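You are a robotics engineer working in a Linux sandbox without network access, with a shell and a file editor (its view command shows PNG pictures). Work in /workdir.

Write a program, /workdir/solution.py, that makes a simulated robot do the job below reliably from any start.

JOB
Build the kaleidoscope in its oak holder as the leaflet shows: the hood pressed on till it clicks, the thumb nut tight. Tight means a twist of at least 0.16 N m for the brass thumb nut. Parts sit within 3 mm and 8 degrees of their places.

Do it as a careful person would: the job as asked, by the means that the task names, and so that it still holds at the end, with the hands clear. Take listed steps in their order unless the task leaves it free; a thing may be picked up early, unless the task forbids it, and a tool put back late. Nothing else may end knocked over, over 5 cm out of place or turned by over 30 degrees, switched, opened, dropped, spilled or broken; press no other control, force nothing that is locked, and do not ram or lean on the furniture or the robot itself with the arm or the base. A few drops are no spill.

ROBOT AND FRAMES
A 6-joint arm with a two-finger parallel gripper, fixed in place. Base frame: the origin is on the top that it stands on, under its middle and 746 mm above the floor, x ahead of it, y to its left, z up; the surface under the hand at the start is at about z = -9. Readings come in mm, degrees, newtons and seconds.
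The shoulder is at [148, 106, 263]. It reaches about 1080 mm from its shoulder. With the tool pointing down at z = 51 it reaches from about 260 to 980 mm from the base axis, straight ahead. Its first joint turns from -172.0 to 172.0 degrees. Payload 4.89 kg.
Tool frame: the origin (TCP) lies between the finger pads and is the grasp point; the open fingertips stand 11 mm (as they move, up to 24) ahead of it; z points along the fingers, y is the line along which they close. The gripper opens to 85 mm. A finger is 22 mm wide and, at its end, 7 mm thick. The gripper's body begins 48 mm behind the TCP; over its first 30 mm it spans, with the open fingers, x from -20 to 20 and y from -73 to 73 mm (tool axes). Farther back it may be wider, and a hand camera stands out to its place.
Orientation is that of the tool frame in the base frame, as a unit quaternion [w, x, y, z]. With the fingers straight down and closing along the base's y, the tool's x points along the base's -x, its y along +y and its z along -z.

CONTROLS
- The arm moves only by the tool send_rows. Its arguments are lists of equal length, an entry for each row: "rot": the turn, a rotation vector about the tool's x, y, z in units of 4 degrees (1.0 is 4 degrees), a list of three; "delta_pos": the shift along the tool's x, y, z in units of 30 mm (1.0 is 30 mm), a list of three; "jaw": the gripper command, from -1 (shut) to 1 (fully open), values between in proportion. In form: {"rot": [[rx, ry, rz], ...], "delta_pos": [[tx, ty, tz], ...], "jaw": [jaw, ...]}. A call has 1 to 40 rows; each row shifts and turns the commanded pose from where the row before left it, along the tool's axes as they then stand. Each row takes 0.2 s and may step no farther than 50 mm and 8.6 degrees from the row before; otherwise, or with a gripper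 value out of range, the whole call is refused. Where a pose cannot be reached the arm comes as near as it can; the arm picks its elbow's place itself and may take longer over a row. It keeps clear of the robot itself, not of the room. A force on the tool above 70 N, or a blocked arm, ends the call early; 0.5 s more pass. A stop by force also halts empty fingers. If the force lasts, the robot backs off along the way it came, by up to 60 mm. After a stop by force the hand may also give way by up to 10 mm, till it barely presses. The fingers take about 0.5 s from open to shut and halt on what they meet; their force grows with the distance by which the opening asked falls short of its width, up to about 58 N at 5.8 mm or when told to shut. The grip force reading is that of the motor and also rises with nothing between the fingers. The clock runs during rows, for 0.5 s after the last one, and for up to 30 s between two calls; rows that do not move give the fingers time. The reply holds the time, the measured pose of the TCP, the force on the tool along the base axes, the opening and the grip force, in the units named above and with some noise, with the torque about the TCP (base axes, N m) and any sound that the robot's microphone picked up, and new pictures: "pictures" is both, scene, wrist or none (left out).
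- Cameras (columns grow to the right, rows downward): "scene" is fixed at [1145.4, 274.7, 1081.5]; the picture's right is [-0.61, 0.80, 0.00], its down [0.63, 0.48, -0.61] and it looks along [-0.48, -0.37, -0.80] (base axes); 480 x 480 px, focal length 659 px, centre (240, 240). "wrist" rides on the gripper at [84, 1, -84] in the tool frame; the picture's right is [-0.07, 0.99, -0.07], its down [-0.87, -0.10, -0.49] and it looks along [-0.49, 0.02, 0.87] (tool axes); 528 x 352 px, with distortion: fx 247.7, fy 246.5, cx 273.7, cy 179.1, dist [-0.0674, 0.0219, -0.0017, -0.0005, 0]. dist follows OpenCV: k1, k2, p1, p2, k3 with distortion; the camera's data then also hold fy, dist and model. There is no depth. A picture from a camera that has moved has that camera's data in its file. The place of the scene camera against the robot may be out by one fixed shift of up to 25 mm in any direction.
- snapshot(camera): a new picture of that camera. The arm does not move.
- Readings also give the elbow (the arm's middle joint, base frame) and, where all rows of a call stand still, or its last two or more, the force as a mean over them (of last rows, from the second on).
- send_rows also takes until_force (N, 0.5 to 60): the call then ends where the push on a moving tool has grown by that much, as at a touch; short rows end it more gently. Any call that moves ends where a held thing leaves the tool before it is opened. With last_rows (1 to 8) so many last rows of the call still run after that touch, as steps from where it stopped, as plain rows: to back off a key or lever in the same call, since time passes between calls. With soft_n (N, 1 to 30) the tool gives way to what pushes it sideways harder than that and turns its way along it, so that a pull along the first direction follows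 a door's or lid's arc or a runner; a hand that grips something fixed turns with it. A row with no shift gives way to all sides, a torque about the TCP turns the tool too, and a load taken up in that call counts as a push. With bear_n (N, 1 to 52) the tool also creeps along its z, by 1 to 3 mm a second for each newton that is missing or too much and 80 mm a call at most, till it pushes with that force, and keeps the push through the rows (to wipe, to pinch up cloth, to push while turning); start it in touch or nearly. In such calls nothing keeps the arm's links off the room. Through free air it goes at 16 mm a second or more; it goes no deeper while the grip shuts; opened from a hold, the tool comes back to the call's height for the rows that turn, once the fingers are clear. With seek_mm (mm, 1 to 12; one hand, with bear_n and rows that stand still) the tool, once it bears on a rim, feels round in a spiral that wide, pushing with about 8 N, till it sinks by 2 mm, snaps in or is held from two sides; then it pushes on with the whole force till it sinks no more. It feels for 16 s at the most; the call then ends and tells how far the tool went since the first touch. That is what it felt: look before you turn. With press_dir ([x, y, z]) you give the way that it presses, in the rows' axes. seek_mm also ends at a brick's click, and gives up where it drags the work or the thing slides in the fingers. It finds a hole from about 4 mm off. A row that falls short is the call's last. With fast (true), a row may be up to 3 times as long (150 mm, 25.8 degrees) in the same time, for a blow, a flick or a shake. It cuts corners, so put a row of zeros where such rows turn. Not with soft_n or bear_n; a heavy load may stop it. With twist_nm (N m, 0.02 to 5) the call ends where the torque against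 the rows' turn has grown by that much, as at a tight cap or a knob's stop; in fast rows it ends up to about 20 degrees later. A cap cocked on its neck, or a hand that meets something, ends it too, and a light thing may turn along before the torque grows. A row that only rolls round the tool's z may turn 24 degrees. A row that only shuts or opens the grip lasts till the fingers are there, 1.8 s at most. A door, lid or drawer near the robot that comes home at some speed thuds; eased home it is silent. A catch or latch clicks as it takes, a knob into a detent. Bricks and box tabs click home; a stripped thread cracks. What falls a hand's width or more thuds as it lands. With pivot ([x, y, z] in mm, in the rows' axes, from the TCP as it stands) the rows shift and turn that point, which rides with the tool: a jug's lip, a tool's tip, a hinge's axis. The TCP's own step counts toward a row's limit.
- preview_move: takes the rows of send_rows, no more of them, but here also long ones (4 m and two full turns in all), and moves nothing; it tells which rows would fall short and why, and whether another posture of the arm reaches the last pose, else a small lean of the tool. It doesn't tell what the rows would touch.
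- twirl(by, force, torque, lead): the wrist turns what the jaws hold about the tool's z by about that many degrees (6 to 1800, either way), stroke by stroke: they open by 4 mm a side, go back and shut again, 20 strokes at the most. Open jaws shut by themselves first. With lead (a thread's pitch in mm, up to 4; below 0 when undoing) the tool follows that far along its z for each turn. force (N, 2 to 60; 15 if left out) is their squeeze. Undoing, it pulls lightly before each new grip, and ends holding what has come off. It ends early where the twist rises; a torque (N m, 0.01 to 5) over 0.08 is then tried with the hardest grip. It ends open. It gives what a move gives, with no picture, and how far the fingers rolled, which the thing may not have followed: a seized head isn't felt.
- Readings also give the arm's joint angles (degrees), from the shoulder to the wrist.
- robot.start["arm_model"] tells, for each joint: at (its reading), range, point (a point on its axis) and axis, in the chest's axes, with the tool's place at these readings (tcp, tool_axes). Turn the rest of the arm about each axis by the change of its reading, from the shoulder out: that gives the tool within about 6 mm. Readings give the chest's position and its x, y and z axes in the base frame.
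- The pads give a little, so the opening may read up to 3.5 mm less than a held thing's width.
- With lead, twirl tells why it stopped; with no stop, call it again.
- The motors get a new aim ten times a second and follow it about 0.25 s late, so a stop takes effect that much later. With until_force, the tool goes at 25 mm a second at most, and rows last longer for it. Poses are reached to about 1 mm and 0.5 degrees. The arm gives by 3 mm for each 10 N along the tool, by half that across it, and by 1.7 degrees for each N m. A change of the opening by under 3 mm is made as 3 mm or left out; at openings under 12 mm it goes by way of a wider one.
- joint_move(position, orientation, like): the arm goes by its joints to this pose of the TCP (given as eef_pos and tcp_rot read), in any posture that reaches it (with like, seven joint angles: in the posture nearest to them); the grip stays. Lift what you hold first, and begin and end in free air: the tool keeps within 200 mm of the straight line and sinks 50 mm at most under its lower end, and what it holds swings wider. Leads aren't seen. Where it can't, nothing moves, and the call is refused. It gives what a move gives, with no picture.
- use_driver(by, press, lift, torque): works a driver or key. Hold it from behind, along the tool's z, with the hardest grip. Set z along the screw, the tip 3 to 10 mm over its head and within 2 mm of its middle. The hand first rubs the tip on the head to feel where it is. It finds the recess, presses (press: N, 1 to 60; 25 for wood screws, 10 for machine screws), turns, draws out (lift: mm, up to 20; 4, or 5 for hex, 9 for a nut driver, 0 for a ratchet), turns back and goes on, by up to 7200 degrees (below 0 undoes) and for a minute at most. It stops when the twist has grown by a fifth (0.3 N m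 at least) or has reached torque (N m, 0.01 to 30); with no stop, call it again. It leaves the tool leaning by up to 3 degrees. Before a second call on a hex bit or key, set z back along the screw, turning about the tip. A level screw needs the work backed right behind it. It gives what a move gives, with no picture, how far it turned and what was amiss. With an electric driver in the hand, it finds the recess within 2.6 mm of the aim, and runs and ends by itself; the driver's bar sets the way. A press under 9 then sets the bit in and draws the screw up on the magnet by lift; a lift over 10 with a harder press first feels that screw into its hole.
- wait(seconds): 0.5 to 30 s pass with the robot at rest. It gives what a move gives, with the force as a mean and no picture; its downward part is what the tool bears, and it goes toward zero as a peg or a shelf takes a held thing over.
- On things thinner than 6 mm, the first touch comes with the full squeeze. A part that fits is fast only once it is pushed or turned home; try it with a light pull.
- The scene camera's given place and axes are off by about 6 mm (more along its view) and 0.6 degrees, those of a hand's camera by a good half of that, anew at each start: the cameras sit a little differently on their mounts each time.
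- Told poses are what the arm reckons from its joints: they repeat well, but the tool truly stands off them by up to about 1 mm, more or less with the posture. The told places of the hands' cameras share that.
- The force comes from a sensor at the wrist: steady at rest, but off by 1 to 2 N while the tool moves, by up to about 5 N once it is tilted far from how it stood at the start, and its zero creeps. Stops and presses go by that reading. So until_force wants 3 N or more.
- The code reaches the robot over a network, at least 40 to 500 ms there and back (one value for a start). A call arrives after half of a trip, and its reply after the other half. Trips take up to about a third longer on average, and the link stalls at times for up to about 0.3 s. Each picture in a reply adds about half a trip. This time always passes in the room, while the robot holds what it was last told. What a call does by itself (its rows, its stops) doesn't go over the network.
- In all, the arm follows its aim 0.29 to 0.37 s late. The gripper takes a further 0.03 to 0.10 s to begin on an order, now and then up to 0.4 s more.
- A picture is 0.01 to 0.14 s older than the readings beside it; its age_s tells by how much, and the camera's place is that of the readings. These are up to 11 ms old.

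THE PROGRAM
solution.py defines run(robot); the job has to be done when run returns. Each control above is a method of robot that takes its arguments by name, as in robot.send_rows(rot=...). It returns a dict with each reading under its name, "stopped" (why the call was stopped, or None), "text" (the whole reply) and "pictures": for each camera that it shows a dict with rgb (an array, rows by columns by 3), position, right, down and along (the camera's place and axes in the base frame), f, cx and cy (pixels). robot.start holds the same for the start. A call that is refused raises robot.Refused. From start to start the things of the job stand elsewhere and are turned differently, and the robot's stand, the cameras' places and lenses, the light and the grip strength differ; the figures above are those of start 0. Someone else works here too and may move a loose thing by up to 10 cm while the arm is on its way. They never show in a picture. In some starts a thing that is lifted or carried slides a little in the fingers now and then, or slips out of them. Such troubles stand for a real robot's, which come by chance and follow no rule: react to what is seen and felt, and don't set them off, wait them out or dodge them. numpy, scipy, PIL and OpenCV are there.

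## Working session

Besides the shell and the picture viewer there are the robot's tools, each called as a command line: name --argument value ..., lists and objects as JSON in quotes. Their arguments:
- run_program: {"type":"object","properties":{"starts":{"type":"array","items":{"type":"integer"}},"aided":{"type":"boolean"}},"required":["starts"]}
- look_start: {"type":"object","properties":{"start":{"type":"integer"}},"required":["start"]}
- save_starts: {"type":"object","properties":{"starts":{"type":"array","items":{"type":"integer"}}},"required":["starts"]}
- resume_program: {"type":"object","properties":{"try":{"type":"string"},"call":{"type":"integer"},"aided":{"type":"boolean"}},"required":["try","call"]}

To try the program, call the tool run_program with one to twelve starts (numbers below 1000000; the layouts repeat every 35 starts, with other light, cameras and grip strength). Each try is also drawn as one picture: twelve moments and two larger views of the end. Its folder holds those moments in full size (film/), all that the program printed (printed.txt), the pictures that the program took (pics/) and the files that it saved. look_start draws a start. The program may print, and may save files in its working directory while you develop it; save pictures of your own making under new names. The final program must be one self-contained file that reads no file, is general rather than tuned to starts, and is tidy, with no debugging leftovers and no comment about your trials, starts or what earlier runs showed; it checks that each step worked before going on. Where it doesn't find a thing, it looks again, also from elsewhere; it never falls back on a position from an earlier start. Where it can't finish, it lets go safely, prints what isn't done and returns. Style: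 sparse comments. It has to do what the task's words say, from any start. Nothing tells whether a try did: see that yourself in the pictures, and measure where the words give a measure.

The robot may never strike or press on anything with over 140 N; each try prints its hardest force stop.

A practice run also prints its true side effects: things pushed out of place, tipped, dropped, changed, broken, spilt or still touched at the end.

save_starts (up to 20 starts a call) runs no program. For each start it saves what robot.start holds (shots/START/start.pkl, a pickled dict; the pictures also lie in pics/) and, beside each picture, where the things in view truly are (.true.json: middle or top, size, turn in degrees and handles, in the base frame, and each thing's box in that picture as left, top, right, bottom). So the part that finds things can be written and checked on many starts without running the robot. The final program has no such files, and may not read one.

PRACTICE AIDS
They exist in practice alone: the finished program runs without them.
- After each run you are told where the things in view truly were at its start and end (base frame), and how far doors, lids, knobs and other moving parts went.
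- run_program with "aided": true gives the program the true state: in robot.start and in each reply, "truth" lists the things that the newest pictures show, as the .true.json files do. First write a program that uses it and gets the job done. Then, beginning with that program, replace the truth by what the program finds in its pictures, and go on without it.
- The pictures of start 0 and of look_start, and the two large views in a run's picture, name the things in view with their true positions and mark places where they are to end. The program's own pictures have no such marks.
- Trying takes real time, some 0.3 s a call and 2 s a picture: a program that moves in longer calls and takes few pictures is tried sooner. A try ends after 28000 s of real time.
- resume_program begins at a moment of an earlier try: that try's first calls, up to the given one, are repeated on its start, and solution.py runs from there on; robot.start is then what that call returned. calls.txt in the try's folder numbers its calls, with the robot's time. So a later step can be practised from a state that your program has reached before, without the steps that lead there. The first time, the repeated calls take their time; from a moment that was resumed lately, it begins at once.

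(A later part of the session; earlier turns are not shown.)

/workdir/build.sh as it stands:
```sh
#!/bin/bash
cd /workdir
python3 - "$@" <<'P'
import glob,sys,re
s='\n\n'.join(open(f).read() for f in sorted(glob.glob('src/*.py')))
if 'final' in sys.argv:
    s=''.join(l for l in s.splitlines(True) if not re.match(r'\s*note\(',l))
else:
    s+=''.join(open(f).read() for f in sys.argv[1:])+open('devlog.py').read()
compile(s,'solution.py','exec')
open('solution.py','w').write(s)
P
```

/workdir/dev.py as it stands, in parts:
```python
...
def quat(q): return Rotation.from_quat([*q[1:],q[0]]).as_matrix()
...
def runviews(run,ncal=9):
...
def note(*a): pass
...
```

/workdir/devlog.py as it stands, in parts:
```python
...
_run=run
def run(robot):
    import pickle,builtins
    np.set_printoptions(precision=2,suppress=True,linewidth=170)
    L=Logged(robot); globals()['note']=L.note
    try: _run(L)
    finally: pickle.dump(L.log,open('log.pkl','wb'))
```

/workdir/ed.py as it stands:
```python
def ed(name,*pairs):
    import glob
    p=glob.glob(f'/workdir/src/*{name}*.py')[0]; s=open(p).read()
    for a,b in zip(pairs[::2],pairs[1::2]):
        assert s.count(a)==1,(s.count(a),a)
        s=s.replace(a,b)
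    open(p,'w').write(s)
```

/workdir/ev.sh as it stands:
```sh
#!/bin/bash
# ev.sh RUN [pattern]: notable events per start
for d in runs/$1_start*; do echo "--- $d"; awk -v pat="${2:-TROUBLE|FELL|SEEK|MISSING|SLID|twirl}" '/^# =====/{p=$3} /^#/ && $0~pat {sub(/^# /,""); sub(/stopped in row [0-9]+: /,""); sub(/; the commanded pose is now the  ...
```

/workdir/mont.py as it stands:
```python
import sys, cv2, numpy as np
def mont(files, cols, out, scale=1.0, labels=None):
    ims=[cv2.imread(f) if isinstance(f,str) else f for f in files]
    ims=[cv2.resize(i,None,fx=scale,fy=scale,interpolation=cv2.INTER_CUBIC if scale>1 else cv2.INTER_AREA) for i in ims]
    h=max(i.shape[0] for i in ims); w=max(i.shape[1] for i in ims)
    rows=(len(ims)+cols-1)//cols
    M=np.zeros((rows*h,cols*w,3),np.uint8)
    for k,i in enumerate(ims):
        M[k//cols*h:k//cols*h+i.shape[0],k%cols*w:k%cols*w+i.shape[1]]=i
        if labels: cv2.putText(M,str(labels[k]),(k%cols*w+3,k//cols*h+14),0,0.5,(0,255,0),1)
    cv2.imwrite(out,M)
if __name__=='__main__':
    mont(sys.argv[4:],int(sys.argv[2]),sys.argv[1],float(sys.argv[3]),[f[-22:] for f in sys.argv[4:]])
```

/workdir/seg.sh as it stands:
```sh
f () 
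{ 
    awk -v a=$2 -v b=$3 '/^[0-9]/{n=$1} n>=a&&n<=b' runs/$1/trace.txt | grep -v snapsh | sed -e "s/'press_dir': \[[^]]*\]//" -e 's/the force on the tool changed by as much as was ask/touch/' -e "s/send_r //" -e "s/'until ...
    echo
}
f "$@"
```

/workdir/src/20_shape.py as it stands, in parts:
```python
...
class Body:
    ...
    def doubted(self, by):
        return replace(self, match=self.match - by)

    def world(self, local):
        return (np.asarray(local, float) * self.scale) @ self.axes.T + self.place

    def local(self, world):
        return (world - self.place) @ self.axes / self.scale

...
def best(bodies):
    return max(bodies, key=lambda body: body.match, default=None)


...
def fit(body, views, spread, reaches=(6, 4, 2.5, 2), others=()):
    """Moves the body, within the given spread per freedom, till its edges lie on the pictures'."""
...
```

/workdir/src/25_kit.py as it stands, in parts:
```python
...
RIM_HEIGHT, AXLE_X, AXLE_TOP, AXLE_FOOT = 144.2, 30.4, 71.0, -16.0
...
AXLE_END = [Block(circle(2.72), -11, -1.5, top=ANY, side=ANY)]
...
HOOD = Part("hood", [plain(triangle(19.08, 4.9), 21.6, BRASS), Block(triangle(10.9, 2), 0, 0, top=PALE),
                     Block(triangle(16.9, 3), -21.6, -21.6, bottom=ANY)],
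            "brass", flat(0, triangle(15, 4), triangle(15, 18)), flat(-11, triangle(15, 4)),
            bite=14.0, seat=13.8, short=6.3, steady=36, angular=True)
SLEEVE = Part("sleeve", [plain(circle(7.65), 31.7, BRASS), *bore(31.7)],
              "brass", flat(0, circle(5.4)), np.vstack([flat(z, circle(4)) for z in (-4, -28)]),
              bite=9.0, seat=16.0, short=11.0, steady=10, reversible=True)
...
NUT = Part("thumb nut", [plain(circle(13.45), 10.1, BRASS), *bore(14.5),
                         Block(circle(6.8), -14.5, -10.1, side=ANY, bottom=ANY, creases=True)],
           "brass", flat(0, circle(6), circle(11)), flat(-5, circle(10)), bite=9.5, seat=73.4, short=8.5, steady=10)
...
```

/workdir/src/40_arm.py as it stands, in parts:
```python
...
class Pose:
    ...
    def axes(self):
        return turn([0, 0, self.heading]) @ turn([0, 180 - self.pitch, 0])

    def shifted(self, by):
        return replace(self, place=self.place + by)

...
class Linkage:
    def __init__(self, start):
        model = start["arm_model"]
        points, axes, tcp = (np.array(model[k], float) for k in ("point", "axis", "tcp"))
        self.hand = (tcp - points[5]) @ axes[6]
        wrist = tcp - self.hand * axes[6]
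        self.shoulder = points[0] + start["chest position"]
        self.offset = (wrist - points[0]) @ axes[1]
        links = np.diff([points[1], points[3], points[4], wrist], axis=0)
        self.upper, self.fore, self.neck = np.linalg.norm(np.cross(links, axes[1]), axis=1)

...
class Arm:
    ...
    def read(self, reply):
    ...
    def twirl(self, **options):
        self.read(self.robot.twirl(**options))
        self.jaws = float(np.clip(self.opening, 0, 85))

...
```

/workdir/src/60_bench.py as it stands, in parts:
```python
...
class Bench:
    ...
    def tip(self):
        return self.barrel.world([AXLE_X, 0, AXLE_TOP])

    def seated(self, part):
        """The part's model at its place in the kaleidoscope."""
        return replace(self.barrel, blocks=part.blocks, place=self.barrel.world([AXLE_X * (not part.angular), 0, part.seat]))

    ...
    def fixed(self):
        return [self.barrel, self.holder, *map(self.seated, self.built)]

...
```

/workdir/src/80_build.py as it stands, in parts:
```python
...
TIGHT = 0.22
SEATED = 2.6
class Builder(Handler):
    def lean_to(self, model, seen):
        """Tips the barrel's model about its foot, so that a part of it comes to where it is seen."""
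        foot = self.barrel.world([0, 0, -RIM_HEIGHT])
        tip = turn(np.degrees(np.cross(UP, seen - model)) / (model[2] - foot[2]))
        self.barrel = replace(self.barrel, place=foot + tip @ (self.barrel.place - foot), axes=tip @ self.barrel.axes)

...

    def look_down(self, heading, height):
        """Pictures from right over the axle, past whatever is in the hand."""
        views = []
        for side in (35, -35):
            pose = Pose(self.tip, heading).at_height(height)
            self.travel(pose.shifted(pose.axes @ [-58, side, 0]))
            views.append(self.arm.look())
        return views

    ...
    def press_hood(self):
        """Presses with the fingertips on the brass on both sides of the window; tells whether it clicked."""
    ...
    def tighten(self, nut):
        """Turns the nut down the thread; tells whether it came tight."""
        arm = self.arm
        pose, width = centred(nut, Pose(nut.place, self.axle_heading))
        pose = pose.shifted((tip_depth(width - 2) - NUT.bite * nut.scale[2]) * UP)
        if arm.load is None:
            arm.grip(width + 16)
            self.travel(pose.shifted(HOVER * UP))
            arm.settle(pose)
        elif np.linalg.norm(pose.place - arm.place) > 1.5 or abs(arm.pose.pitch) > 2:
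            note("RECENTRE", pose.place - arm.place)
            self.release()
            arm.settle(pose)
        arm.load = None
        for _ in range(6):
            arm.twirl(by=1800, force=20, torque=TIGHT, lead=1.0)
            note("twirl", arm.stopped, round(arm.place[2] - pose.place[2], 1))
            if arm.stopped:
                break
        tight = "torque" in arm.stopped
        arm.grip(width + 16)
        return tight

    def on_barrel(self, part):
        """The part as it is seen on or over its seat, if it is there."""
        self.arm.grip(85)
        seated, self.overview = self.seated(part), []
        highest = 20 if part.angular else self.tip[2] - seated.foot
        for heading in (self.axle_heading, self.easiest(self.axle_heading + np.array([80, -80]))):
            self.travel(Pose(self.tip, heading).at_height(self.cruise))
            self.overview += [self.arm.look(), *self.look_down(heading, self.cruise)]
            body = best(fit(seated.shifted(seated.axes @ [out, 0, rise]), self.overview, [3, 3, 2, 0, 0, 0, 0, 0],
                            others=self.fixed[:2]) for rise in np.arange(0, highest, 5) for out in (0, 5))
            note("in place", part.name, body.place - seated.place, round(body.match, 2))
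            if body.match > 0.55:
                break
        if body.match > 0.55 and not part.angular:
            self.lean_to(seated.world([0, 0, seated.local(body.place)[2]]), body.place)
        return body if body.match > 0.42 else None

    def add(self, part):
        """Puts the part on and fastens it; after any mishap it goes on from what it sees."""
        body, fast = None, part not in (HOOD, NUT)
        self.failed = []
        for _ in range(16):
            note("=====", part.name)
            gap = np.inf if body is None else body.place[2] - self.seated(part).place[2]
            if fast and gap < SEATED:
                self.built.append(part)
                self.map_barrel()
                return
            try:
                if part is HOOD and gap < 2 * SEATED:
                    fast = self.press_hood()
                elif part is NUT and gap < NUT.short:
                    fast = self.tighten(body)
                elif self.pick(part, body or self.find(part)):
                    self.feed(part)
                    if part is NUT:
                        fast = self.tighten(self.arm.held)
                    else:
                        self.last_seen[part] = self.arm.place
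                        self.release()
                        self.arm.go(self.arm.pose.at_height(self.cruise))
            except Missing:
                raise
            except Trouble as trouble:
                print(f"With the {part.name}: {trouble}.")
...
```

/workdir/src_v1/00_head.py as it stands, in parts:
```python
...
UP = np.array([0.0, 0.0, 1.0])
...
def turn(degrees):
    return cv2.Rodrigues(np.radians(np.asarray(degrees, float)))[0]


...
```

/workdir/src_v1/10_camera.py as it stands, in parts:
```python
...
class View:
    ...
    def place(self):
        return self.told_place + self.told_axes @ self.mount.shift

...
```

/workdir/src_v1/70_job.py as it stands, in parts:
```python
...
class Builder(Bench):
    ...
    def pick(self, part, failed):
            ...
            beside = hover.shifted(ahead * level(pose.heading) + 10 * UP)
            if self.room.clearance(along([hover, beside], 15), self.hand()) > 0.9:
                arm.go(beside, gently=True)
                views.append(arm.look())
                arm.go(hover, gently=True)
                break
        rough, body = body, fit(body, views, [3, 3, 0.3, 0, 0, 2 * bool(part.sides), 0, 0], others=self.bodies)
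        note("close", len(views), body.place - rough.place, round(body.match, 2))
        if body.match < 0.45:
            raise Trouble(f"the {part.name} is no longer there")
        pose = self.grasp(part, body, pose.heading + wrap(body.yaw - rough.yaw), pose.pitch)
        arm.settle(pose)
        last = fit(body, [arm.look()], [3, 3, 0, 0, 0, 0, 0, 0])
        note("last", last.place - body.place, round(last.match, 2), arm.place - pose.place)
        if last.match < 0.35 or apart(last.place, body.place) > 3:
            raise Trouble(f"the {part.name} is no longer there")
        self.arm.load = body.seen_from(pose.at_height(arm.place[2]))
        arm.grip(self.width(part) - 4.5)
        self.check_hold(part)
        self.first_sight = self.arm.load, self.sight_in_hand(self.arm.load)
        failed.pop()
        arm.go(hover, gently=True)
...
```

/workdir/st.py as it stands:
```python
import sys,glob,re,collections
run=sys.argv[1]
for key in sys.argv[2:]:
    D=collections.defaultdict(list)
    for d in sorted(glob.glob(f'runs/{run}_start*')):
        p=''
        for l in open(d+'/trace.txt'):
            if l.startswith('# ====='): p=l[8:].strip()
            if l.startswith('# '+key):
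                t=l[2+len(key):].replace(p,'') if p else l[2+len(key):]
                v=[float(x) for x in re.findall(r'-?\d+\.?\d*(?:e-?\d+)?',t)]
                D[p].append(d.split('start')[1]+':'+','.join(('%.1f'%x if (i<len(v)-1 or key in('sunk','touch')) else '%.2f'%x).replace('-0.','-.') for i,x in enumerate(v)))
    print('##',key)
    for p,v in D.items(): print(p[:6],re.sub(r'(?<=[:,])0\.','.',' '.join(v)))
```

run_program --starts '[37,56,38,48,62,65]'

```text
start 37: the program ran to its end; ended at 1048 s after 505 calls; force stops 0; side effects: none; picture: runs/012_start37/film.png
truly, at the start (base frame, mm): mirror prism middle [832.0, -238.0, 63.0], turned 58.0 degrees; long brass sleeve middle [601.0, -318.0, 8.0], turned -104.0 degrees; blue glass wheel middle [452.0, -161.0, 1.0], turned -113.0 degrees; black spacer middle [776.0, -288.0, -3.0], turned 49.0 degrees; red glass wheel middle [491.0, -347.0, 1.0], turned 115.0 degrees; brass end hood middle [598.0, -90.0, 3.0], turned -7.0 degrees; brass thumb nut middle [771.0, -387.0, 0.0], turned 144.0 degrees; kaleidoscope barrel middle [584.0, -252.0, 107.0], turned -178.0 degrees; copper patina bottle middle [732.0, -167.0, 67.0], turned -163.0 degrees
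truly, at the end (base frame, mm): blue glass wheel middle [585.0, -282.0, 163.0], turned -154.0 degrees; red glass wheel middle [585.0, -282.0, 190.0], turned 84.0 degrees; brass end hood middle [577.0, -254.0, 142.0], turned -57.0 degrees; brass thumb nut middle [585.0, -282.0, 206.0], turned 5.0 degrees; kaleidoscope barrel middle [584.0, -252.0, 107.0], turned -177.0 degrees; kaleidoscope leaflet middle [593.0, -529.0, 132.0], turned -178.0 degrees; copper patina bottle middle [732.0, -167.0, 67.0], turned -163.0 degrees; pink glass lozenge middle [276.0, -403.0, 2.0], turned 139.0 degrees
With the sleeve: the sleeve is no longer there.
With the spacer: stopped in row 6: the held thing left the tool; the commanded pose is now the measured one.
The kaleidoscope is built.

start 56: the program ran to its end; ended at 1345 s after 595 calls; force stops 0; side effects: none; picture: runs/012_start56/film.png
truly, at the start (base frame, mm): mirror prism middle [235.0, -844.0, 59.0], turned 105.0 degrees; long brass sleeve middle [328.0, -901.0, 13.0], turned -32.0 degrees; blue glass wheel middle [209.0, -510.0, 7.0], turned -135.0 degrees; black spacer middle [466.0, -804.0, 3.0], turned 60.0 degrees; red glass wheel middle [364.0, -598.0, 7.0], turned -77.0 degrees; brass end hood middle [134.0, -686.0, 9.0], turned -119.0 degrees; brass thumb nut middle [204.0, -776.0, 6.0], turned -56.0 degrees; kaleidoscope barrel middle [228.0, -679.0, 95.0], turned 132.0 degrees; orange glass petal middle [141.0, -366.0, 9.0], turned -175.0 degrees; teal glass lozenge middle [72.0, -343.0, 9.0], turned 140.0 degrees; purple glass petal middle [39.0, -468.0, 9.0], turned 164.0 degrees; pink glass lozenge middle [-3.0, -407.0, 9.0], turned 159.0 degrees
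truly, at the end (base frame, mm): blue glass wheel middle [209.0, -696.0, 143.0], turned 178.0 degrees; red glass wheel middle [209.0, -696.0, 165.0], turned -140.0 degrees; brass end hood middle [223.0, -675.0, 125.0], turned -107.0 degrees; brass thumb nut middle [209.0, -696.0, 179.0], turned -108.0 degrees; kaleidoscope barrel middle [228.0, -678.0, 95.0], turned 133.0 degrees; kaleidoscope leaflet middle [-9.0, -826.0, 118.0], turned 130.0 degrees; pink glass lozenge middle [-71.0, -559.0, 9.0], turned 79.0 degrees; purple glass petal middle [39.0, -468.0, 9.0], turned 164.0 degrees
With the hood: the hood is not there.
The kaleidoscope is built.

start 38: the program ran to its end; ended at 1475 s after 602 calls; force stops 0; side effects: none; picture: runs/012_start38/film.png
truly, at the start (base frame, mm): mirror prism middle [659.0, -89.0, 64.0], turned -127.0 degrees; long brass sleeve middle [931.0, -227.0, 12.0], turned 13.0 degrees; blue glass wheel middle [474.0, -233.0, 4.0], turned 11.0 degrees; black spacer middle [543.0, -287.0, 1.0], turned -69.0 degrees; red glass wheel middle [470.0, -83.0, 4.0], turned -75.0 degrees; brass end hood middle [801.0, -122.0, 7.0], turned 36.0 degrees; brass thumb nut middle [708.0, -271.0, 3.0], turned 19.0 degrees; kaleidoscope barrel middle [654.0, -188.0, 104.0], turned -174.0 degrees; purple glass petal middle [392.0, -193.0, 6.0], turned -172.0 degrees; pink glass lozenge middle [390.0, -356.0, 6.0], turned 147.0 degrees; kaleidoscope leaflet middle [708.0, -464.0, 133.0], turned -167.0 degrees; pink glass lozenge middle [299.0, -249.0, 6.0], turned -143.0 degrees; orange glass petal middle [365.0, -90.0, 6.0], turned 179.0 degrees; yellow glass petal middle [279.0, -368.0, 6.0], turned -135.0 degrees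; teal glass lozenge middle [278.0, -107.0, 6.0], turned 156.0 degrees; water cup middle [415.0, -550.0, 50.0], turned 101.0 degrees
truly, at the end (base frame, mm): blue glass wheel middle [657.0, -217.0, 158.0], turned -18.0 degrees; red glass wheel middle [657.0, -217.0, 183.0], turned -151.0 degrees; brass end hood middle [648.0, -191.0, 138.0], turned -54.0 degrees; brass thumb nut middle [657.0, -217.0, 198.0], turned 53.0 degrees; kaleidoscope barrel middle [654.0, -189.0, 105.0], turned -174.0 degrees; kaleidoscope leaflet middle [708.0, -464.0, 133.0], turned -167.0 degrees; pink glass lozenge middle [390.0, -356.0, 6.0], turned 147.0 degrees; purple glass petal middle [392.0, -193.0, 6.0], turned -172.0 degrees
With the hood: stopped in row 6: the held thing left the tool; the commanded pose is now the measured one.
With the blue wheel: stopped in row 8: the held thing left the tool; the commanded pose is now the measured one.
With the red wheel: the red wheel is not there.
While letting go of the thumb nut: stopped in row 6: the held thing left the tool; the commanded pose is now the measured one.
The kaleidoscope is built.

start 48: the program ran to its end; ended at 1190 s after 536 calls; force stops 0; side effects: none; picture: runs/012_start48/film.png
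truly, at the start (base frame, mm): mirror prism middle [876.0, -354.0, 67.0], turned 139.0 degrees; long brass sleeve middle [975.0, -295.0, 10.0], turned 9.0 degrees; blue glass wheel middle [823.0, -194.0, 2.0], turned 106.0 degrees; black spacer middle [755.0, -442.0, -2.0], turned -136.0 degrees; red glass wheel middle [524.0, -386.0, 2.0], turned 120.0 degrees; brass end hood middle [622.0, -156.0, 4.0], turned 38.0 degrees; brass thumb nut middle [645.0, -311.0, 1.0], turned 173.0 degrees; orange glass petal middle [433.0, -221.0, 3.0], turned 171.0 degrees
truly, at the end (base frame, mm): blue glass wheel middle [720.0, -386.0, 172.0], turned 43.0 degrees; red glass wheel middle [720.0, -386.0, 199.0], turned 87.0 degrees; brass end hood middle [716.0, -359.0, 149.0], turned -65.0 degrees; brass thumb nut middle [720.0, -386.0, 216.0], turned 153.0 degrees; kaleidoscope barrel middle [723.0, -358.0, 112.0], turned 175.0 degrees; kaleidoscope leaflet middle [631.0, -670.0, 122.0], turned 174.0 degrees; grinder coolant bottle middle [919.0, -489.0, 66.0], turned -139.0 degrees; purple glass petal middle [444.0, -327.0, 3.0], turned 130.0 degrees; pink glass lozenge middle [422.0, -430.0, 2.0], turned 166.0 degrees
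With the spacer: the spacer is not there.
The kaleidoscope is built.

start 62: the program ran to its end; ended at 2774 s after 1215 calls; force stops 0; side effects: none; picture: runs/012_start62/film.png
truly, at the start (base frame, mm): mirror prism middle [564.0, -213.0, 59.0], turned -21.0 degrees; long brass sleeve middle [257.0, -180.0, 11.0], turned -55.0 degrees; blue glass wheel middle [104.0, -291.0, 4.0], turned 74.0 degrees; black spacer middle [400.0, -290.0, 0.0], turned 111.0 degrees; red glass wheel middle [245.0, -351.0, 4.0], turned -59.0 degrees; brass end hood middle [294.0, -55.0, 6.0], turned 52.0 degrees; brass thumb nut middle [493.0, -415.0, 3.0], turned -11.0 degrees; kaleidoscope barrel middle [304.0, -246.0, 97.0], turned -179.0 degrees; kaleidoscope leaflet middle [325.0, -544.0, 132.0], turned -179.0 degrees
truly, at the end (base frame, mm): blue glass wheel middle [304.0, -274.0, 147.0], turned 23.0 degrees; red glass wheel middle [304.0, -275.0, 170.0], turned -143.0 degrees; brass end hood middle [298.0, -249.0, 128.0], turned -59.0 degrees; brass thumb nut middle [304.0, -275.0, 184.0], turned 131.0 degrees; kaleidoscope barrel middle [304.0, -247.0, 97.0], turned -180.0 degrees; kaleidoscope leaflet middle [325.0, -544.0, 132.0], turned -179.0 degrees
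With the hood: the hood is not there.
With the thumb nut: there is no room for the hand.
With the thumb nut: there is no room for the hand.
With the thumb nut: there is no room for the hand.
With the thumb nut: there is no room for the hand.
With the thumb nut: there is no room for the hand.
With the thumb nut: there is no room for the hand.
With the thumb nut: there is no room for the hand.
With the thumb nut: there is no room for the hand.
With the thumb nut: there is no room for the hand.
With the thumb nut: there is no room for the hand.
With the thumb nut: there is no room for the hand.
With the thumb nut: there is no room for the hand.
Stopped: the thumb nut could not be fitted. Not done: thumb nut

start 65: the program ran to its end; ended at 1168 s after 504 calls; force stops 0; side effects: none; picture: runs/012_start65/film.png
truly, at the start (base frame, mm): mirror prism middle [890.0, -246.0, 74.0], turned -43.0 degrees; long brass sleeve middle [598.0, -315.0, 15.0], turned 86.0 degrees; blue glass wheel middle [575.0, -450.0, 7.0], turned -46.0 degrees; black spacer middle [647.0, -242.0, 3.0], turned 153.0 degrees; red glass wheel middle [484.0, -228.0, 7.0], turned -27.0 degrees; brass end hood middle [919.0, -381.0, 10.0], turned -23.0 degrees; brass thumb nut middle [883.0, -157.0, 6.0], turned -163.0 degrees; pink glass lozenge middle [367.0, -457.0, 8.0], turned -134.0 degrees; purple glass petal middle [355.0, -290.0, 9.0], turned -177.0 degrees; yellow glass petal middle [277.0, -468.0, 9.0], turned -172.0 degrees; pink glass lozenge middle [274.0, -331.0, 8.0], turned -175.0 degrees; kaleidoscope barrel middle [722.0, -319.0, 121.0], turned 179.0 degrees; orange glass petal middle [389.0, -199.0, 9.0], turned 166.0 degrees; teal glass lozenge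 middle [297.0, -193.0, 8.0], turned -174.0 degrees
truly, at the end (base frame, mm): blue glass wheel middle [721.0, -347.0, 182.0], turned -89.0 degrees; red glass wheel middle [721.0, -347.0, 210.0], turned -75.0 degrees; brass end hood middle [715.0, -320.0, 158.0], turned -61.0 degrees; brass thumb nut middle [722.0, -347.0, 227.0], turned 33.0 degrees; kaleidoscope barrel middle [722.0, -318.0, 121.0], turned 179.0 degrees; kaleidoscope leaflet middle [781.0, -653.0, 140.0], turned 179.0 degrees
With the hood: the hood is not there.
The kaleidoscope is built.
```

```bash
cd /workdir && ./ev.sh 012 'TROUBLE|PECK|SLID|twirl|RECEN|pressed|set down' | cut -c1-110 | awk '!/no room/' ; python3 st.py 012 'in place' lean | cut -c1-420
```

```text
--- runs/012_start37
151 hood pressed snap 52 -2.4507658845972173
185 sleeve TROUBLE the sleeve is no longer there [ 610.1 -326.5   41.2]
246 sleeve SLID [-0.36 -0.04  1.26]
342 spacer TROUBLE the held thing left the tool [ 775.  -286.4  209.8]
384 spacer PECK
493 thumb twirl  -1.5
494 thumb twirl  -3.0
495 thumb twirl the twist at the wrist rose to the torque asked for -2.7
--- runs/012_start38
132 hood set down 0.03602337842840875
164 hood TROUBLE the held thing left the tool [ 820.3 -233.6  191.5]
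209 hood SLID [-2.27 -0.21  0.7 ]
233 hood pressed snap 26 -0.5738979830085214
322 blue TROUBLE the held thing left the tool [ 472.7 -232.7  248.6]
445 red TROUBLE the red wheel is not there [470.9 -82.9  57.8]
547 thumb TROUBLE in let_go the held thing left the tool [ 824.3 -233.5  164.2]
590 thumb twirl  -1.4
591 thumb twirl  -1.9
592 thumb twirl the twist at the wrist rose to the torque asked for -2.2
--- runs/012_start48
149 hood pressed snap 26 -0.48159468557429363
196 sleeve set down -0.8107342083863323
234 sleeve SLID [-0.55  0.17  1.  ]
318 spacer TROUBLE the spacer is not there [ 756.1 -447.4   53.4]
369 spacer set down 0.5727136652717739
412 spacer PECK
418 spacer PECK
524 thumb twirl  -2.1
525 thumb twirl  -3.4
526 thumb twirl the twist at the wrist rose to the torque asked for -3.7
--- runs/012_start56
131 hood set down 1.6500418368063592
154 hood TROUBLE the hood is not there [ 393.3 -719.2   61.5]
221 hood pressed snap 12 -1.1100242138047633
292 sleeve set down -0.3551157623482375
540 thumb set down 0.38388488507735197
584 thumb twirl  -2.4
585 thumb twirl the twist at the wrist rose to the torque asked for -4.0
--- runs/012_start62
113 hood TROUBLE the hood is not there [291.7 -44.6  58.9]
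164 hood set down 0.7609424270541254
224 hood pressed snap 52 -0.3946945246134703
271 sleeve set down 0.92432326816391
366 blue set down -0.3429960554868732
502 red set down -0.5283466915235273
600 thumb set down 0.2309507820333696
643 thumb PECK
650 thumb twirl the grip shut on nothing -3.5
812 thumb SLID [ 0.64  0.19 -0.79]
818 thumb twirl  -1.4
819 thumb twirl  0.1
820 thumb twirl the jaws are shut, and hold nothing 3.7
836 thumb twirl the twist at the wrist rose to the torque asked for -0.8
--- runs/012_start65
132 hood set down 0.4943055021151377
155 hood TROUBLE the hood is not there [ 800.3 -172.4   59.3]
224 hood pressed snap 40 -0.9796305418818179
377 spacer PECK
383 spacer PECK
492 thumb twirl  -1.8
493 thumb twirl  -4.1
494 thumb twirl the twist at the wrist rose to the torque asked for -5.5
## in place
mirror 37:1.1,-.4,-.6,.92 38:-.2,1.3,-.3,.99 48:.4,-.7,-.5,.90 56:.3,-1.5,-.6,.95 62:.8,-.4,.6,.96 65:-.2,-.6,-.1,.95
hood 37:.4,.2,1.2,.79 37:.9,-.5,-.2,.83 38:.1,.1,.6,.78 38:.5,-.5,-.8,.77 48:-.3,-.8,1.5,.78 48:-.2,-.4,-.3,.77 56:-.0,-.7,-.2,.85 56:.1,-.6,-.3,.85 62:-.2,-.2,1.0,.77 62:.3,-.1,-.4,.79 65:-.3,-.1,1.1,.77 65:.8,-.9,-.8,.80
sleeve 37:.6,.0,-2.4,.36 37:.6,-.3,-3.5,.36 37:-.2,-.2,.2,.64 38:-.3,-.9,-.6,.81 48:-.0,1.3,.1,.64 56:.1,.4,.0,.68 62:.1,.7,.6,.65 65:-.2,-.3,-.6,.78
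blue w 37:-.1,.4,.3,.89 38:.1,-.2,-.3,.95 48:-.2,-.8,-.7,.93 56:-.5,.2,-.1,.94 62:-.9,-.7,.1,.71 65:.5,-.4,-.3,.91
spacer 37:.0,.3,.2,.68 38:.1,.1,.2,.76 48:.5,.6,.3,.73 56:-.1,.2,-.1,.75 62:.4,.1,-.2,.69 65:-.8,.9,-.2,.70
red wh 37:-.3,-.4,-.3,.69 38:.6,-6.6,-1.0,.51 38:.7,-6.4,-.8,.48 48:.1,-.1,-.3,.78 56:.1,-.0,.1,.74 62:.7,-6.4,-1.9,.42 62:.6,-6.4,-1.6,.43 65:-.1,-.2,-.5,.67
thumb  37:.1,-1.1,-.1,.68 38:-.8,4.7,1.2,.59 48:-.0,-2.0,.1,.70 56:-.0,-.2,.3,.72 62:.3,-4.9,2.2,.18 62:-.7,-1.1,-.7,.17 62:.1,-4.9,2.0,.17 62:-.1,-5.1,-.9,.17 62:.0,-.4,1.1,.59 62:-.5,3.0,-3.0,.24 62:-.5,.6,-1.3,.13 62:-.5,2.5,-3.4,.21 62:-.2,1.6,-3.1,.12 62:-.2,.9,-6.3,.18 62:-.2,.7,-1.3,.13 62:-.6,2.8,-3.2,.23 62:-.6,2.0,-3.9,.17 62:-.5,2.2,-3.8,.22 62:-.4,1.9,-3.7,.17 62:-.6,3.2,-2.5,.25 62:-.2,1.5,-3.6,.12 62:-.
## lean
sleeve 37:1.1,-.7,-.1,.6,.2,-.1,.59 38:.4,.3,.0,.9,.0,.0,.93 48:.1,-.1,-.1,.6,.1,.0,.63 56:.6,-.8,-.1,.9,.0,.0,.86 62:.3,-.0,.1,.9,.0,-.0,.88 65:1.3,-.5,-.1,.7,.1,-.1,.74
blue w 37:.1,-.0,.0,.6,.2,.4,.59 38:-.1,.2,.1,.7,.3,.5,.82 48:-.1,-.2,.0,.7,.1,-.1,.64 56:.0,-.1,.0,.6,-.5,.4,.75 62:-.1,-.1,-.0,.6,.1,-.3,.95 65:.0,.1,.1,.7,-.1,.4,.83
spacer 37:-.0,.1,.1,.8,-.3,-.1,.74 38:-.0,.0,-.0,.8,-.2,-.3,.90 48:-.0,.1,-.1,.9,.2,.4,.79 56:-.0,-.1,.0,.9,.3,-.1,.82 62:.1,-.2,-.2,.7,.2,.0,.84 65:-.0,.1,-.1,.8,-.6,.4,.81
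red wh 37:-.3,.1,-.0,.7,-.1,-.6,.73 38:.2,.0,-.0,.7,-.4,-.3,.90 48:-.1,-.2,.1,.7,-.1,.2,.75 56:.0,-.2,.0,.6,.1,-.2,.89 62:-.1,-.1,-.1,.6,-.4,.1,.82 65:.0,.2,-.0,.7,.1,-.2,.79
thumb  37:.0,.2,.1,.7,-.3,-.2,.81 38:.5,-6.3,-.2,.5,.1,-.2,.56 48:-.1,-.2,.1,.8,-.1,.6,.81 56:-.2,-.2,-.1,.7,.6,.9,.80 62:.5,-6.4,-.2,.4,-.4,-.4,.34 62:.6,-5.8,-.4,.4,-.1,-.3,.73 65:.1,-.2,-.4,.7,-.4,-.2,.74
```

```bash
cd /workdir && ./seg.sh 012_start62 636 651 210 | grep -v '^6[34][0-9] 2 '; ./seg.sh 012_start62 810 850 230 | grep -v '^8[0-9][0-9] [23] '; cat > t10.py <<'E'
from dev import *
L,V=runviews('012_start62',22)
print([i for i in V if 630<i<670 or 805<i<856])
for n in (650,818,819,820,836): print(L[n][2]['text'].replace('\n',' | ')[:520]); print(np.degrees(quat(L[n][2]['tcp_rot'])[:2,2]))
E
python3 t10.py
```

```text
636 4  1449.5 [304.0, -273.8, 235.6] F [-0.2, -0.5, -0.3] T [0.09, -0.01, 0.02] o 24.1 35.9  
637 4 {7} 1451.5 [304.9, -273.0, 227.5] F [0.2, -0.8, 0.2] T [0.13, 0.03, 0.01] o 24.1 35.6  
# in hand [ 0.43 -0.07 -0.76] 0.11 0.72
639 3 {7} 1454.0 [303.9, -274.0, 224.3] F [0.3, -0.2, 0.1] T [0.06, 0.06, 0.03] o 24.1 35.1  
643 11 {5} 1460.6 [304.2, -274.0, 215.2] F [-0.2, -0.7, 1.4] T [0.09, -0.01, 0.01] o 24.1 35.2 stopped in row 6: touche 
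# sunk thumb nut 10.2 [-0.23 -0.65]
# PECK
644 3  1462.2 [304.4, -273.7, 224.7] F [-0.1, -0.7, -0.1] T [0.12, -0.01, 0.01] o 24.1 35.4  
645 3 {7} 1464.0 [303.6, -272.9, 224.5] F [-0.2, -0.7, -0.1] T [0.11, -0.01, 0.02] o 24.1 35.6  
649 11 {5} 1470.9 [304.4, -272.9, 211.8] F [-0.4, 0.0, 0.9] T [0.12, -0.04, 0.03] o 24.1 35.6 stopped in row 9: touche 
# sunk thumb nut 6.4 [0.01 0.66]
650 twirl 0 {'by': 1800, 'force': 20, 'torque': 0.22, 'lead': 1.0} 1491.3 [306.4, -273.6, 208.9] F [-1.2, -1.0, 0.5] T [0.11, -0.07, 0.02] o 5.1 93.5 the grip shut on nothing {'fingers rolled': 130.0, 'strokes'
# twirl the grip shut on nothing -3.5
651 3  1493.2 [306.4, -273.7, 208.8] F [-0.1, -0.9, 0.7] T [0.16, -0.01, 0.01] o 42.2 0.0  

810 4  1819.7 [303.6, -280.2, 235.8] F [0.1, -0.9, 0.0] T [0.12, 0.01, 0.02] o 24.1 36.6  
811 4 {7} 1821.7 [305.8, -279.7, 227.4] F [-0.1, -0.6, 0.0] T [0.06, -0.01, 0.04] o 24.1 36.4  
# in hand [ 0.64  0.19 -0.79] 0.17 0.69
# SLID [ 0.64  0.19 -0.79]
817 11 {5} 1830.8 [305.0, -280.3, 211.5] F [-0.1, -0.8, 0.5] T [0.12, 0.02, 0.01] o 24.1 36.1 stopped in row 7: touche 
# sunk thumb nut 7.7 [0.09 0.28]
818 twirl 0 {'by': 1800, 'force': 20, 'torque': 0.22, 'lead': 1.0} 1897.7 [305.0, -272.9, 211.0] F [-0.1, -0.8, 0.6] T [0.1, 0.0, 0.03] o 36.0 0.4  {'fingers rolled': 1030.0, 'strokes': 7}
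# twirl  -1.4
819 twirl 0 {'by': 1800, 'force': 20, 'torque': 0.22, 'lead': 1.0} 1957.6 [306.2, -274.4, 212.5] F [0.0, -0.5, 0.6] T [0.06, 0.03, 0.04] o 36.4 0.1  {'fingers rolled': 900.0, 'strokes': 6}
# twirl  0.1
820 twirl 0 {'by': 1800, 'force': 20, 'torque': 0.22, 'lead': 1.0} 1960.5 [305.9, -274.1, 216.1] F [0.3, -1.2, 1.1] T [0.16, 0.01, 0.02] o 0.0 76.5 the jaws are shut, and hold nothing {'fingers rolled': 0.0, 'strokes': 0}
# twirl the jaws are shut, and hold nothing 3.7
824 19  1971.1 [304.6, -279.6, 231.0] F [-0.2, -0.5, 0.3] T [0.06, -0.01, 0.01] o 85.3 0.0  
826 4  1973.7 [342.4, -337.1, 230.3] F [0.0, -0.3, 0.7] T [0.03, 0.01, 0.01] o 85.3 0.0  
828 4  1976.1 [270.7, -338.2, 231.5] F [0.3, -0.9, 0.3] T [0.12, 0.04, 0.03] o 85.3 0.0  
# in place thumb nut [ 0.02 -0.42  1.11] 0.59
# ===== thumb nut
831 4  1980.6 [304.9, -280.3, 238.7] F [-0.6, -0.8, 0.2] T [0.08, -0.07, 0.02] o 41.1 0.2  
832 4 {7} 1983.2 [304.9, -280.5, 211.1] F [0.0, -0.7, 0.6] T [0.09, 0.0, 0.0] o 41.1 0.1  
836 twirl 0 {'by': 1800, 'force': 20, 'torque': 0.22, 'lead': 1.0} 2026.5 [305.4, -276.1, 205.8] F [0.0, -0.1, 0.5] T [0.0, 0.0, 0.02] o 38.1 0.0 the twist at the wrist rose to the torque asked for {'fingers rolled': 388.0, 'strok
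# twirl the twist at the wrist rose to the torque asked for -0.8
838 4 {7} 2030.7 [305.5, -276.2, 231.1] F [0.1, -0.5, 0.1] T [0.07, 0.01, 0.01] o 41.1 0.1  
842 4  2036.9 [341.3, -338.6, 231.2] F [0.3, -0.6, 0.2] T [0.07, 0.06, 0.0] o 85.3 0.0  
844 4  2039.4 [270.9, -338.5, 231.1] F [0.0, -0.6, 0.5] T [0.07, 0.0, 0.02] o 85.3 0.0  
# in place thumb nut [-0.5   3.02 -2.95] 0.24
846 12  2043.6 [305.8, -280.2, 230.7] F [-0.3, -0.8, 0.1] T [0.12, -0.04, 0.01] o 85.3 0.0  
848 4  2046.0 [367.5, -253.7, 231.3] F [-0.3, -0.7, 0.3] T [0.08, -0.05, 0.01] o 85.3 0.0  
850 4  2048.6 [356.6, -324.7, 230.6] F [0.0, -0.4, 0.3] T [0.04, 0.01, 0.03] o 85.3 0.0  

[633, 635, 638, 655, 657, 659, 661, 663, 665, 668, 807, 809, 812, 825, 827, 829, 841, 843, 845, 847, 849, 851, 854]
time_s: 1491.3 | eef_pos: [306.4, -273.6, 208.9] | tcp_rot: [-0.001, 0.333, 0.943, -0.002] | ft_force: [-1.2, -1.0, 0.5] | mean force: [-1.25, -1.13, 1.24] | wrist_torque: [0.11, -0.07, 0.02] | opening: 5.1 | grasp_force: 93.5 | joint angles: [-69.2, -10.0, 0.0, 136.1, 126.2, 90.2, -30.3] | elbow: [40.0, 70.8, 682.1] | chest position: [-0.0, 0.2, 263.1] | chest axes: [[1.0, 0.0, 0.0], [0.0, 1.0, 0.0], [0.0, 0.0, 1.0]] | fingers rolled: 130.0 | strokes: 2 | stopped: the grip shut on nothing
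[-0.18 -0.18]
time_s: 1897.7 | eef_pos: [305.0, -272.9, 211.0] | tcp_rot: [-0.003, 0.945, -0.328, -0.001] | ft_force: [-0.1, -0.8, 0.6] | mean force: [-0.12, -0.74, 0.59] | wrist_torque: [0.1, 0.0, 0.03] | opening: 36.0 | grasp_force: 0.4 | joint angles: [-69.6, -10.4, 0.0, 135.8, 125.1, 89.9, 148.7] | elbow: [40.0, 74.0, 681.0] | chest position: [-0.0, 0.2, 263.1] | chest axes: [[1.0, 0.0, 0.0], [0.0, 1.0, 0.0], [0.0, 0.0, 1.0]] | fingers rolled: 1030.0 | strokes: 7
[0.   0.36]
time_s: 1957.6 | eef_pos: [306.2, -274.4, 212.5] | tcp_rot: [-0.002, 0.944, -0.331, 0.002] | ft_force: [0.0, -0.5, 0.6] | mean force: [0.05, -0.78, 0.8] | wrist_torque: [0.06, 0.03, 0.04] | opening: 36.4 | grasp_force: 0.1 | joint angles: [-69.7, -10.5, 0.0, 135.8, 125.3, 89.6, 149.0] | elbow: [40.1, 75.2, 681.0] | chest position: [-0.0, 0.2, 263.1] | chest axes: [[1.0, 0.0, 0.0], [0.0, 1.0, 0.0], [0.0, 0.0, 1.0]] | fingers rolled: 900.0 | strokes: 6
[0.29 0.14]
time_s: 1960.5 | eef_pos: [305.9, -274.1, 216.1] | tcp_rot: [-0.002, 0.944, -0.331, 0.003] | ft_force: [0.3, -1.2, 1.1] | mean force: [0.56, -1.15, 1.8] | wrist_torque: [0.16, 0.01, 0.02] | opening: 0.0 | grasp_force: 76.5 | joint angles: [-69.8, -11.0, 0.0, 135.5, 124.6, 89.6, 148.9] | elbow: [39.0, 78.1, 680.1] | chest position: [-0.0, 0.2, 263.1] | chest axes: [[1.0, 0.0, 0.0], [0.0, 1.0, 0.0], [0.0, 0.0, 1.0]] | fingers rolled: 0.0 | strokes: 0 | stopped: the jaws are shut, and hold nothing
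[0.4 0.1]
time_s: 2026.5 | eef_pos: [305.4, -276.1, 205.8] | tcp_rot: [-0.005, 0.676, 0.737, -0.003] | ft_force: [0.0, -0.1, 0.5] | mean force: [-0.04, -0.11, 0.44] | wrist_torque: [0.0, 0.0, 0.02] | opening: 38.1 | grasp_force: 0.0 | joint angles: [-69.2, -9.1, 0.0, 135.8, 126.3, 90.7, 15.9] | elbow: [43.1, 65.0, 683.0] | chest position: [-0.0, 0.2, 263.1] | chest axes: [[1.0, 0.0, 0.0], [0.0, 1.0, 0.0], [0.0, 0.0, 1.0]] | fingers rolled: 388.0 | strokes: 5 | stopped: the twist at the wrist rose to the torque asked for
[-0.65  0.13]
```

```bash
cd /workdir && python3 - <<'E'
from ed import ed
s=open('src/80_build.py').read()
a,b=s.index('    def lean_to('),s.index('    def look_down(')
s=s[:a]+'''    def tipped(self, body, by):
        """The body as it stands when the barrel leans so that the axle's tip shifts by this much."""
        foot = self.barrel.world([0, 0, -RIM_HEIGHT])
        lean = turn(np.degrees(np.cross(UP, by)) / (self.tip[2] - foot[2]))
        return replace(body, place=foot + lean @ (body.place - foot), axes=lean @ body.axes)

    def sight(self, body, views, slack=2.0):
        """Fits something on the barrel, which has play in its holder and leans under the wheels' weight."""
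        return best(fit(self.tipped(body, out * self.barrel.axes[:, 0]), views, [3, 3, slack, 0, 0, 0, 0, 0],
                        others=[self.holder]).doubted(0.004 * abs(out)) for out in (0, -6.5, -3, 3, 6.5))

    def lean_to(self, on_axle):
        x, y, z = self.barrel.local(on_axle)
        miss = on_axle - self.barrel.world([AXLE_X, 0, z])
        self.barrel = self.tipped(self.barrel, miss * (AXLE_TOP + RIM_HEIGHT) / (z + RIM_HEIGHT))

    @property
    def axle_end(self):
        return replace(self.barrel, blocks=AXLE_END, place=self.tip)

    def follow_lean(self, views):
        seen = (self.sight(self.seated(self.built[-1]), views) if SLEEVE in self.built
                else self.sight(self.axle_end, views, 0.1))
        before = self.tip
        if seen.match > 0.3:
            self.lean_to(seen.place)
        end = fit(self.axle_end, views, [1, 1, 0, 0, 0, 0, 0, 0], (2.5, 2))
        note("lean", (self.tip - before)[:2], round(seen.match * 100), (end.place - self.tip)[:2], round(end.match, 2))
        if end.match > 0.45:
            self.lean_to((self.tip + end.place) / 2)

'''+s[b:]
open('src/80_build.py','w').write(s)
ed('build','''        x, y, z = self.barrel.local(on_axle)
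''','''        z = self.barrel.local(on_axle)[2]
''','''        before = self.tip
''','''        note("", (before := self.tip) is None or "")
''','''others=[self.holder]).doubted''','''others=[self.barrel] * (body.blocks is not AXLE_END)).doubted''','''            body = best(fit(seated.shifted(seated.axes @ [out, 0, rise]), self.overview, [3, 3, 2, 0, 0, 0, 0, 0],
                            others=self.fixed[:2]) for rise in np.arange(0, highest, 5) for out in (0, 5))
''','''            body = best(self.sight(seated.shifted(rise * seated.axes[:, 2]), self.overview)
                        for rise in np.arange(0, highest, 6))
''','''        if body.match > 0.55 and not part.angular:
            self.lean_to(seated.world([0, 0, seated.local(body.place)[2]]), body.place)
        return body if body.match > 0.42 else None
''','''        if body.match < 0.45:
            return None
        if not part.angular:
            self.lean_to(body.place)
        return body
''','''        for _ in range(6):
            arm.twirl(by=1800, force=20, torque=TIGHT, lead=1.0)
            note("twirl", arm.stopped, round(arm.place[2] - pose.place[2], 1))
            if arm.stopped:
                break
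''','''        self.last_seen[NUT] = nut.place
        arm.twirl(by=900, force=20, torque=TIGHT, lead=1.0)
        note("twirl", arm.stopped, (arm.place - pose.place).round(1), self.robot.log[-1][2].get("fingers rolled"))
''','''        """Turns the nut down the thread; tells whether it came tight."""''','''        """Gives the nut some turns; tells whether it came tight."""''',
'''        body, fast = None, part not in (HOOD, NUT)
''','''        body, proofs = None, {HOOD: 1, NUT: 2}.get(part, 0)
''','if fast and gap < SEATED:','if proofs <= 0 and gap < SEATED:','fast = self.press_hood()','proofs -= self.press_hood()','fast = self.tighten(body)','proofs -= self.tighten(body)','fast = self.tighten(self.arm.held)','self.tighten(self.arm.held)','for _ in range(16):','for _ in range(20):')
E
./build.sh; awk '/^[0-9]/{n=$1} /^#/{print n,substr($0,1,130)}' runs/012_start62/trace.txt | grep -E 'pose|=====' | head -48
```

```text
46 # ===== mirror prism
59 # pose 0.98 (array([ 564., -214.,  134.]), -20, 0, None, np.float64(0.0))
66 # pose 1.23 (array([ 564., -214.,  133.]), -20, 0, None, np.float64(0.0))
93 # ===== mirror prism
93 # ===== hood
106 # pose 0.28 (array([292., -45.,  27.]), -8, -18, np.float64(1.0658141036401503e-14), np.float64(0.68))
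114 # ===== hood
139 # pose 0.3 (array([323.,  -1.,  27.]), -7, -18, np.float64(1.0658141036401503e-14), np.float64(0.68))
146 # pose 0.55 (array([322.,  -0.,  27.]), -8, -18, np.float64(1.0658141036401503e-14), np.float64(0.68))
156 # pose 2.03 (array([ 486., -176.,   26.]), -40, -18, None, np.float64(-1.03))
167 # ===== hood
180 # pose 1.0 (array([ 485., -175.,   24.]), -40, 0, None, np.float64(0.0))
187 # pose 1.25 (array([ 485., -175.,   24.]), -40, 0, None, np.float64(0.0))
213 # ===== hood
233 # ===== hood
233 # ===== sleeve
246 # pose -0.13 (array([ 268., -170.,   41.]), 45, -52, np.float64(-1.4210854715202004e-14), np.float64(1.02))
253 # pose 0.12 (array([ 268., -169.,   41.]), 45, -52, np.float64(-1.4210854715202004e-14), np.float64(1.02))
263 # pose 2.04 (array([ 492., -190.,   40.]), -40, -52, None, np.float64(-1.04))
274 # ===== sleeve
287 # pose 1.0 (array([ 481., -180.,   41.]), -45, 0, None, np.float64(0.0))
294 # pose 1.25 (array([ 481., -180.,   41.]), -45, 0, None, np.float64(0.0))
325 # ===== sleeve
325 # ===== blue wheel
341 # pose 0.32 (array([ 105., -293.,   26.]), -30, -10, np.float64(-7.105427357601002e-15), np.float64(0.6))
348 # pose 0.57 (array([ 106., -293.,   26.]), -30, -10, np.float64(-7.105427357601002e-15), np.float64(0.6))
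358 # pose 1.98 (array([ 481., -201.,   27.]), -40, -10, None, np.float64(-0.98))
369 # ===== blue wheel
382 # pose 1.0 (array([ 479., -200.,   25.]), -45, 0, None, np.float64(0.0))
389 # pose 1.25 (array([ 480., -200.,   25.]), -45, 0, None, np.float64(0.0))
420 # ===== blue wheel
420 # ===== spacer
433 # pose 0.26 (array([ 400., -291.,   22.]), -60, 0, None, np.float64(0.0))
437 # pose 0.51 (array([ 400., -290.,   22.]), -60, 0, None, np.float64(0.0))
467 # ===== spacer
467 # ===== red wheel
480 # pose 0.24 (array([ 242., -352.,   26.]), 0, 18, np.float64(7.105427357601002e-15), np.float64(0.68))
484 # pose 0.49 (array([ 243., -351.,   27.]), 0, 18, np.float64(7.105427357601002e-15), np.float64(0.68))
494 # pose 2.01 (array([ 477., -218.,   27.]), -40, 18, None, np.float64(-1.02))
505 # ===== red wheel
518 # pose 1.0 (array([ 479., -220.,   25.]), -45, 0, None, np.float64(0.0))
525 # pose 1.25 (array([ 480., -220.,   25.]), -45, 0, None, np.float64(0.0))
562 # ===== red wheel
562 # ===== thumb nut
575 # pose -0.09 (array([ 498., -408.,   26.]), -120, 34, np.float64(0.0), np.float64(0.84))
582 # pose 0.01 (array([ 498., -409.,   26.]), -120, 34, np.float64(0.0), np.float64(0.84))
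592 # pose 2.03 (array([ 493., -175.,   27.]), -40, 34, None, np.float64(-1.03))
603 # ===== thumb nut
```

```bash
cd /workdir && python3 - <<'E'
import pickle
st=pickle.load(open('runs/010_start11/log.pkl','rb'))[0][2]
s=open('devlog.py').read()
s=s.replace("    try: _run(L)","    if robot.start.get('time_s',1)>0 or 'arm_model' not in robot.start:\n        L.start={**robot.wait(seconds=0.5),'pictures':robot.snapshot(camera='wrist')['pictures'],'arm_model':%r}; L.log[0]=('start',{},L.start)\n    try: _run(L)"%({k:(v.tolist() if hasattr(v,'tolist') else v) for k,v in st['arm_model'].items()},))
open('devlog.py','w').write(s)
E
./build.sh; tail -3 runs/010_start11/calls.txt | cut -c1-150; tail -2 runs/010_start7/calls.txt | cut -c1-150; tail -2 runs/010_start6/calls.txt | cut -c1-150
```

```text
570 1088.7 s send_rows
571 1097.1 s send_rows
572 1097.4 s snapshot
456 757.2 s send_rows
457 757.3 s snapshot
645 1222.3 s send_rows
646 1222.7 s snapshot
```

resume_program --try "010_start11" --call 572

```text
start 11: the program ran to its end; ended at 2683 s after 629 calls; force stops 0; side effects: scope warm was dropped, not set down; scope cool was dropped, not set down; scope nut was dropped, not set down; picture: runs/013_start11/film.png
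truly, at the start (base frame, mm): mirror prism middle [445.0, -268.0, 59.0], turned -167.0 degrees; long brass sleeve middle [751.0, -302.0, 7.0], turned -157.0 degrees; blue glass wheel middle [446.0, -179.0, 0.0], turned 168.0 degrees; black spacer middle [596.0, -388.0, -4.0], turned -168.0 degrees; red glass wheel middle [359.0, -361.0, 0.0], turned -143.0 degrees; brass end hood middle [791.0, -100.0, 2.0], turned -144.0 degrees; brass thumb nut middle [557.0, -206.0, -1.0], turned -168.0 degrees; kaleidoscope barrel middle [584.0, -280.0, 101.0], turned 178.0 degrees; purple glass petal middle [295.0, -282.0, 0.0], turned 172.0 degrees; pink glass lozenge middle [225.0, -277.0, 1.0], turned -155.0 degrees; orange glass petal middle [287.0, -138.0, 0.0], turned 154.0 degrees; pink glass lozenge middle [269.0, -417.0, 1.0], turned 151.0 degrees; teal glass lozenge middle [218.0, -177.0, 1.0], turned 159.0 degrees; kaleidoscope leaflet middle [541.0, -545.0, 110.0], turned 175.0 degrees; yellow glass petal middle [172.0, -391.0, 0.0], turned 169.0 degrees; grinder coolant bottle middle [710.0, -193.0, 57.0], turned -137.0 degrees
truly, at the end (base frame, mm): mirror prism middle [358.0, -353.0, 7.0], turned 164.0 degrees; long brass sleeve middle [501.0, -224.0, -2.0], turned 157.0 degrees; blue glass wheel middle [500.0, -161.0, 0.0], turned 167.0 degrees; black spacer middle [589.0, -188.0, -4.0], turned -158.0 degrees; red glass wheel middle [415.0, -380.0, 0.0], turned -150.0 degrees; brass end hood middle [467.0, -407.0, 15.0], turned -96.0 degrees; brass thumb nut middle [560.0, -140.0, -1.0], turned 180.0 degrees; pink glass lozenge middle [269.0, -417.0, 1.0], turned 151.0 degrees; purple glass petal middle [295.0, -282.0, 0.0], turned 172.0 degrees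; kaleidoscope barrel middle [584.0, -280.0, 101.0], turned 178.0 degrees; pink glass lozenge middle [225.0, -277.0, 1.0], turned -155.0 degrees; kaleidoscope leaflet middle [541.0, -545.0, 110.0], turned 175.0 degrees; yellow glass petal middle [172.0, -391.0, 0.0], turned 169.0 degrees; teal glass lozenge middle [218.0, -177.0, 1.0], turned 159.0 degrees; orange glass petal middle [287.0, -138.0, 0.0], turned 154.0 degrees
With the mirror prism: the mirror prism is not in the hand.
With the mirror prism: the mirror prism is not in the hand.
With the mirror prism: the mirror prism is not in the hand.
With the mirror prism: the mirror prism is not in the hand.
With the mirror prism: the mirror prism is not in the hand.
With the mirror prism: the mirror prism is not in the hand.
With the mirror prism: the mirror prism is not in the hand.
With the mirror prism: the mirror prism is not in the hand.
With the mirror prism: the mirror prism is not in the hand.
With the mirror prism: the mirror prism is not in the hand.
With the mirror prism: the mirror prism is not in the hand.
With the mirror prism: the mirror prism is not in the hand.
With the mirror prism: the mirror prism is not in the hand.
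With the mirror prism: the mirror prism is not in the hand.
With the mirror prism: the mirror prism is not in the hand.
With the mirror prism: the mirror prism is not in the hand.
With the mirror prism: the mirror prism is not in the hand.
With the mirror prism: the mirror prism is not in the hand.
With the mirror prism: the mirror prism is not in the hand.
With the mirror prism: the mirror prism is not in the hand.
Stopped: the mirror prism could not be fitted. Not done: mirror prism, hood, sleeve, blue wheel, spacer, red wheel, thumb nut
```

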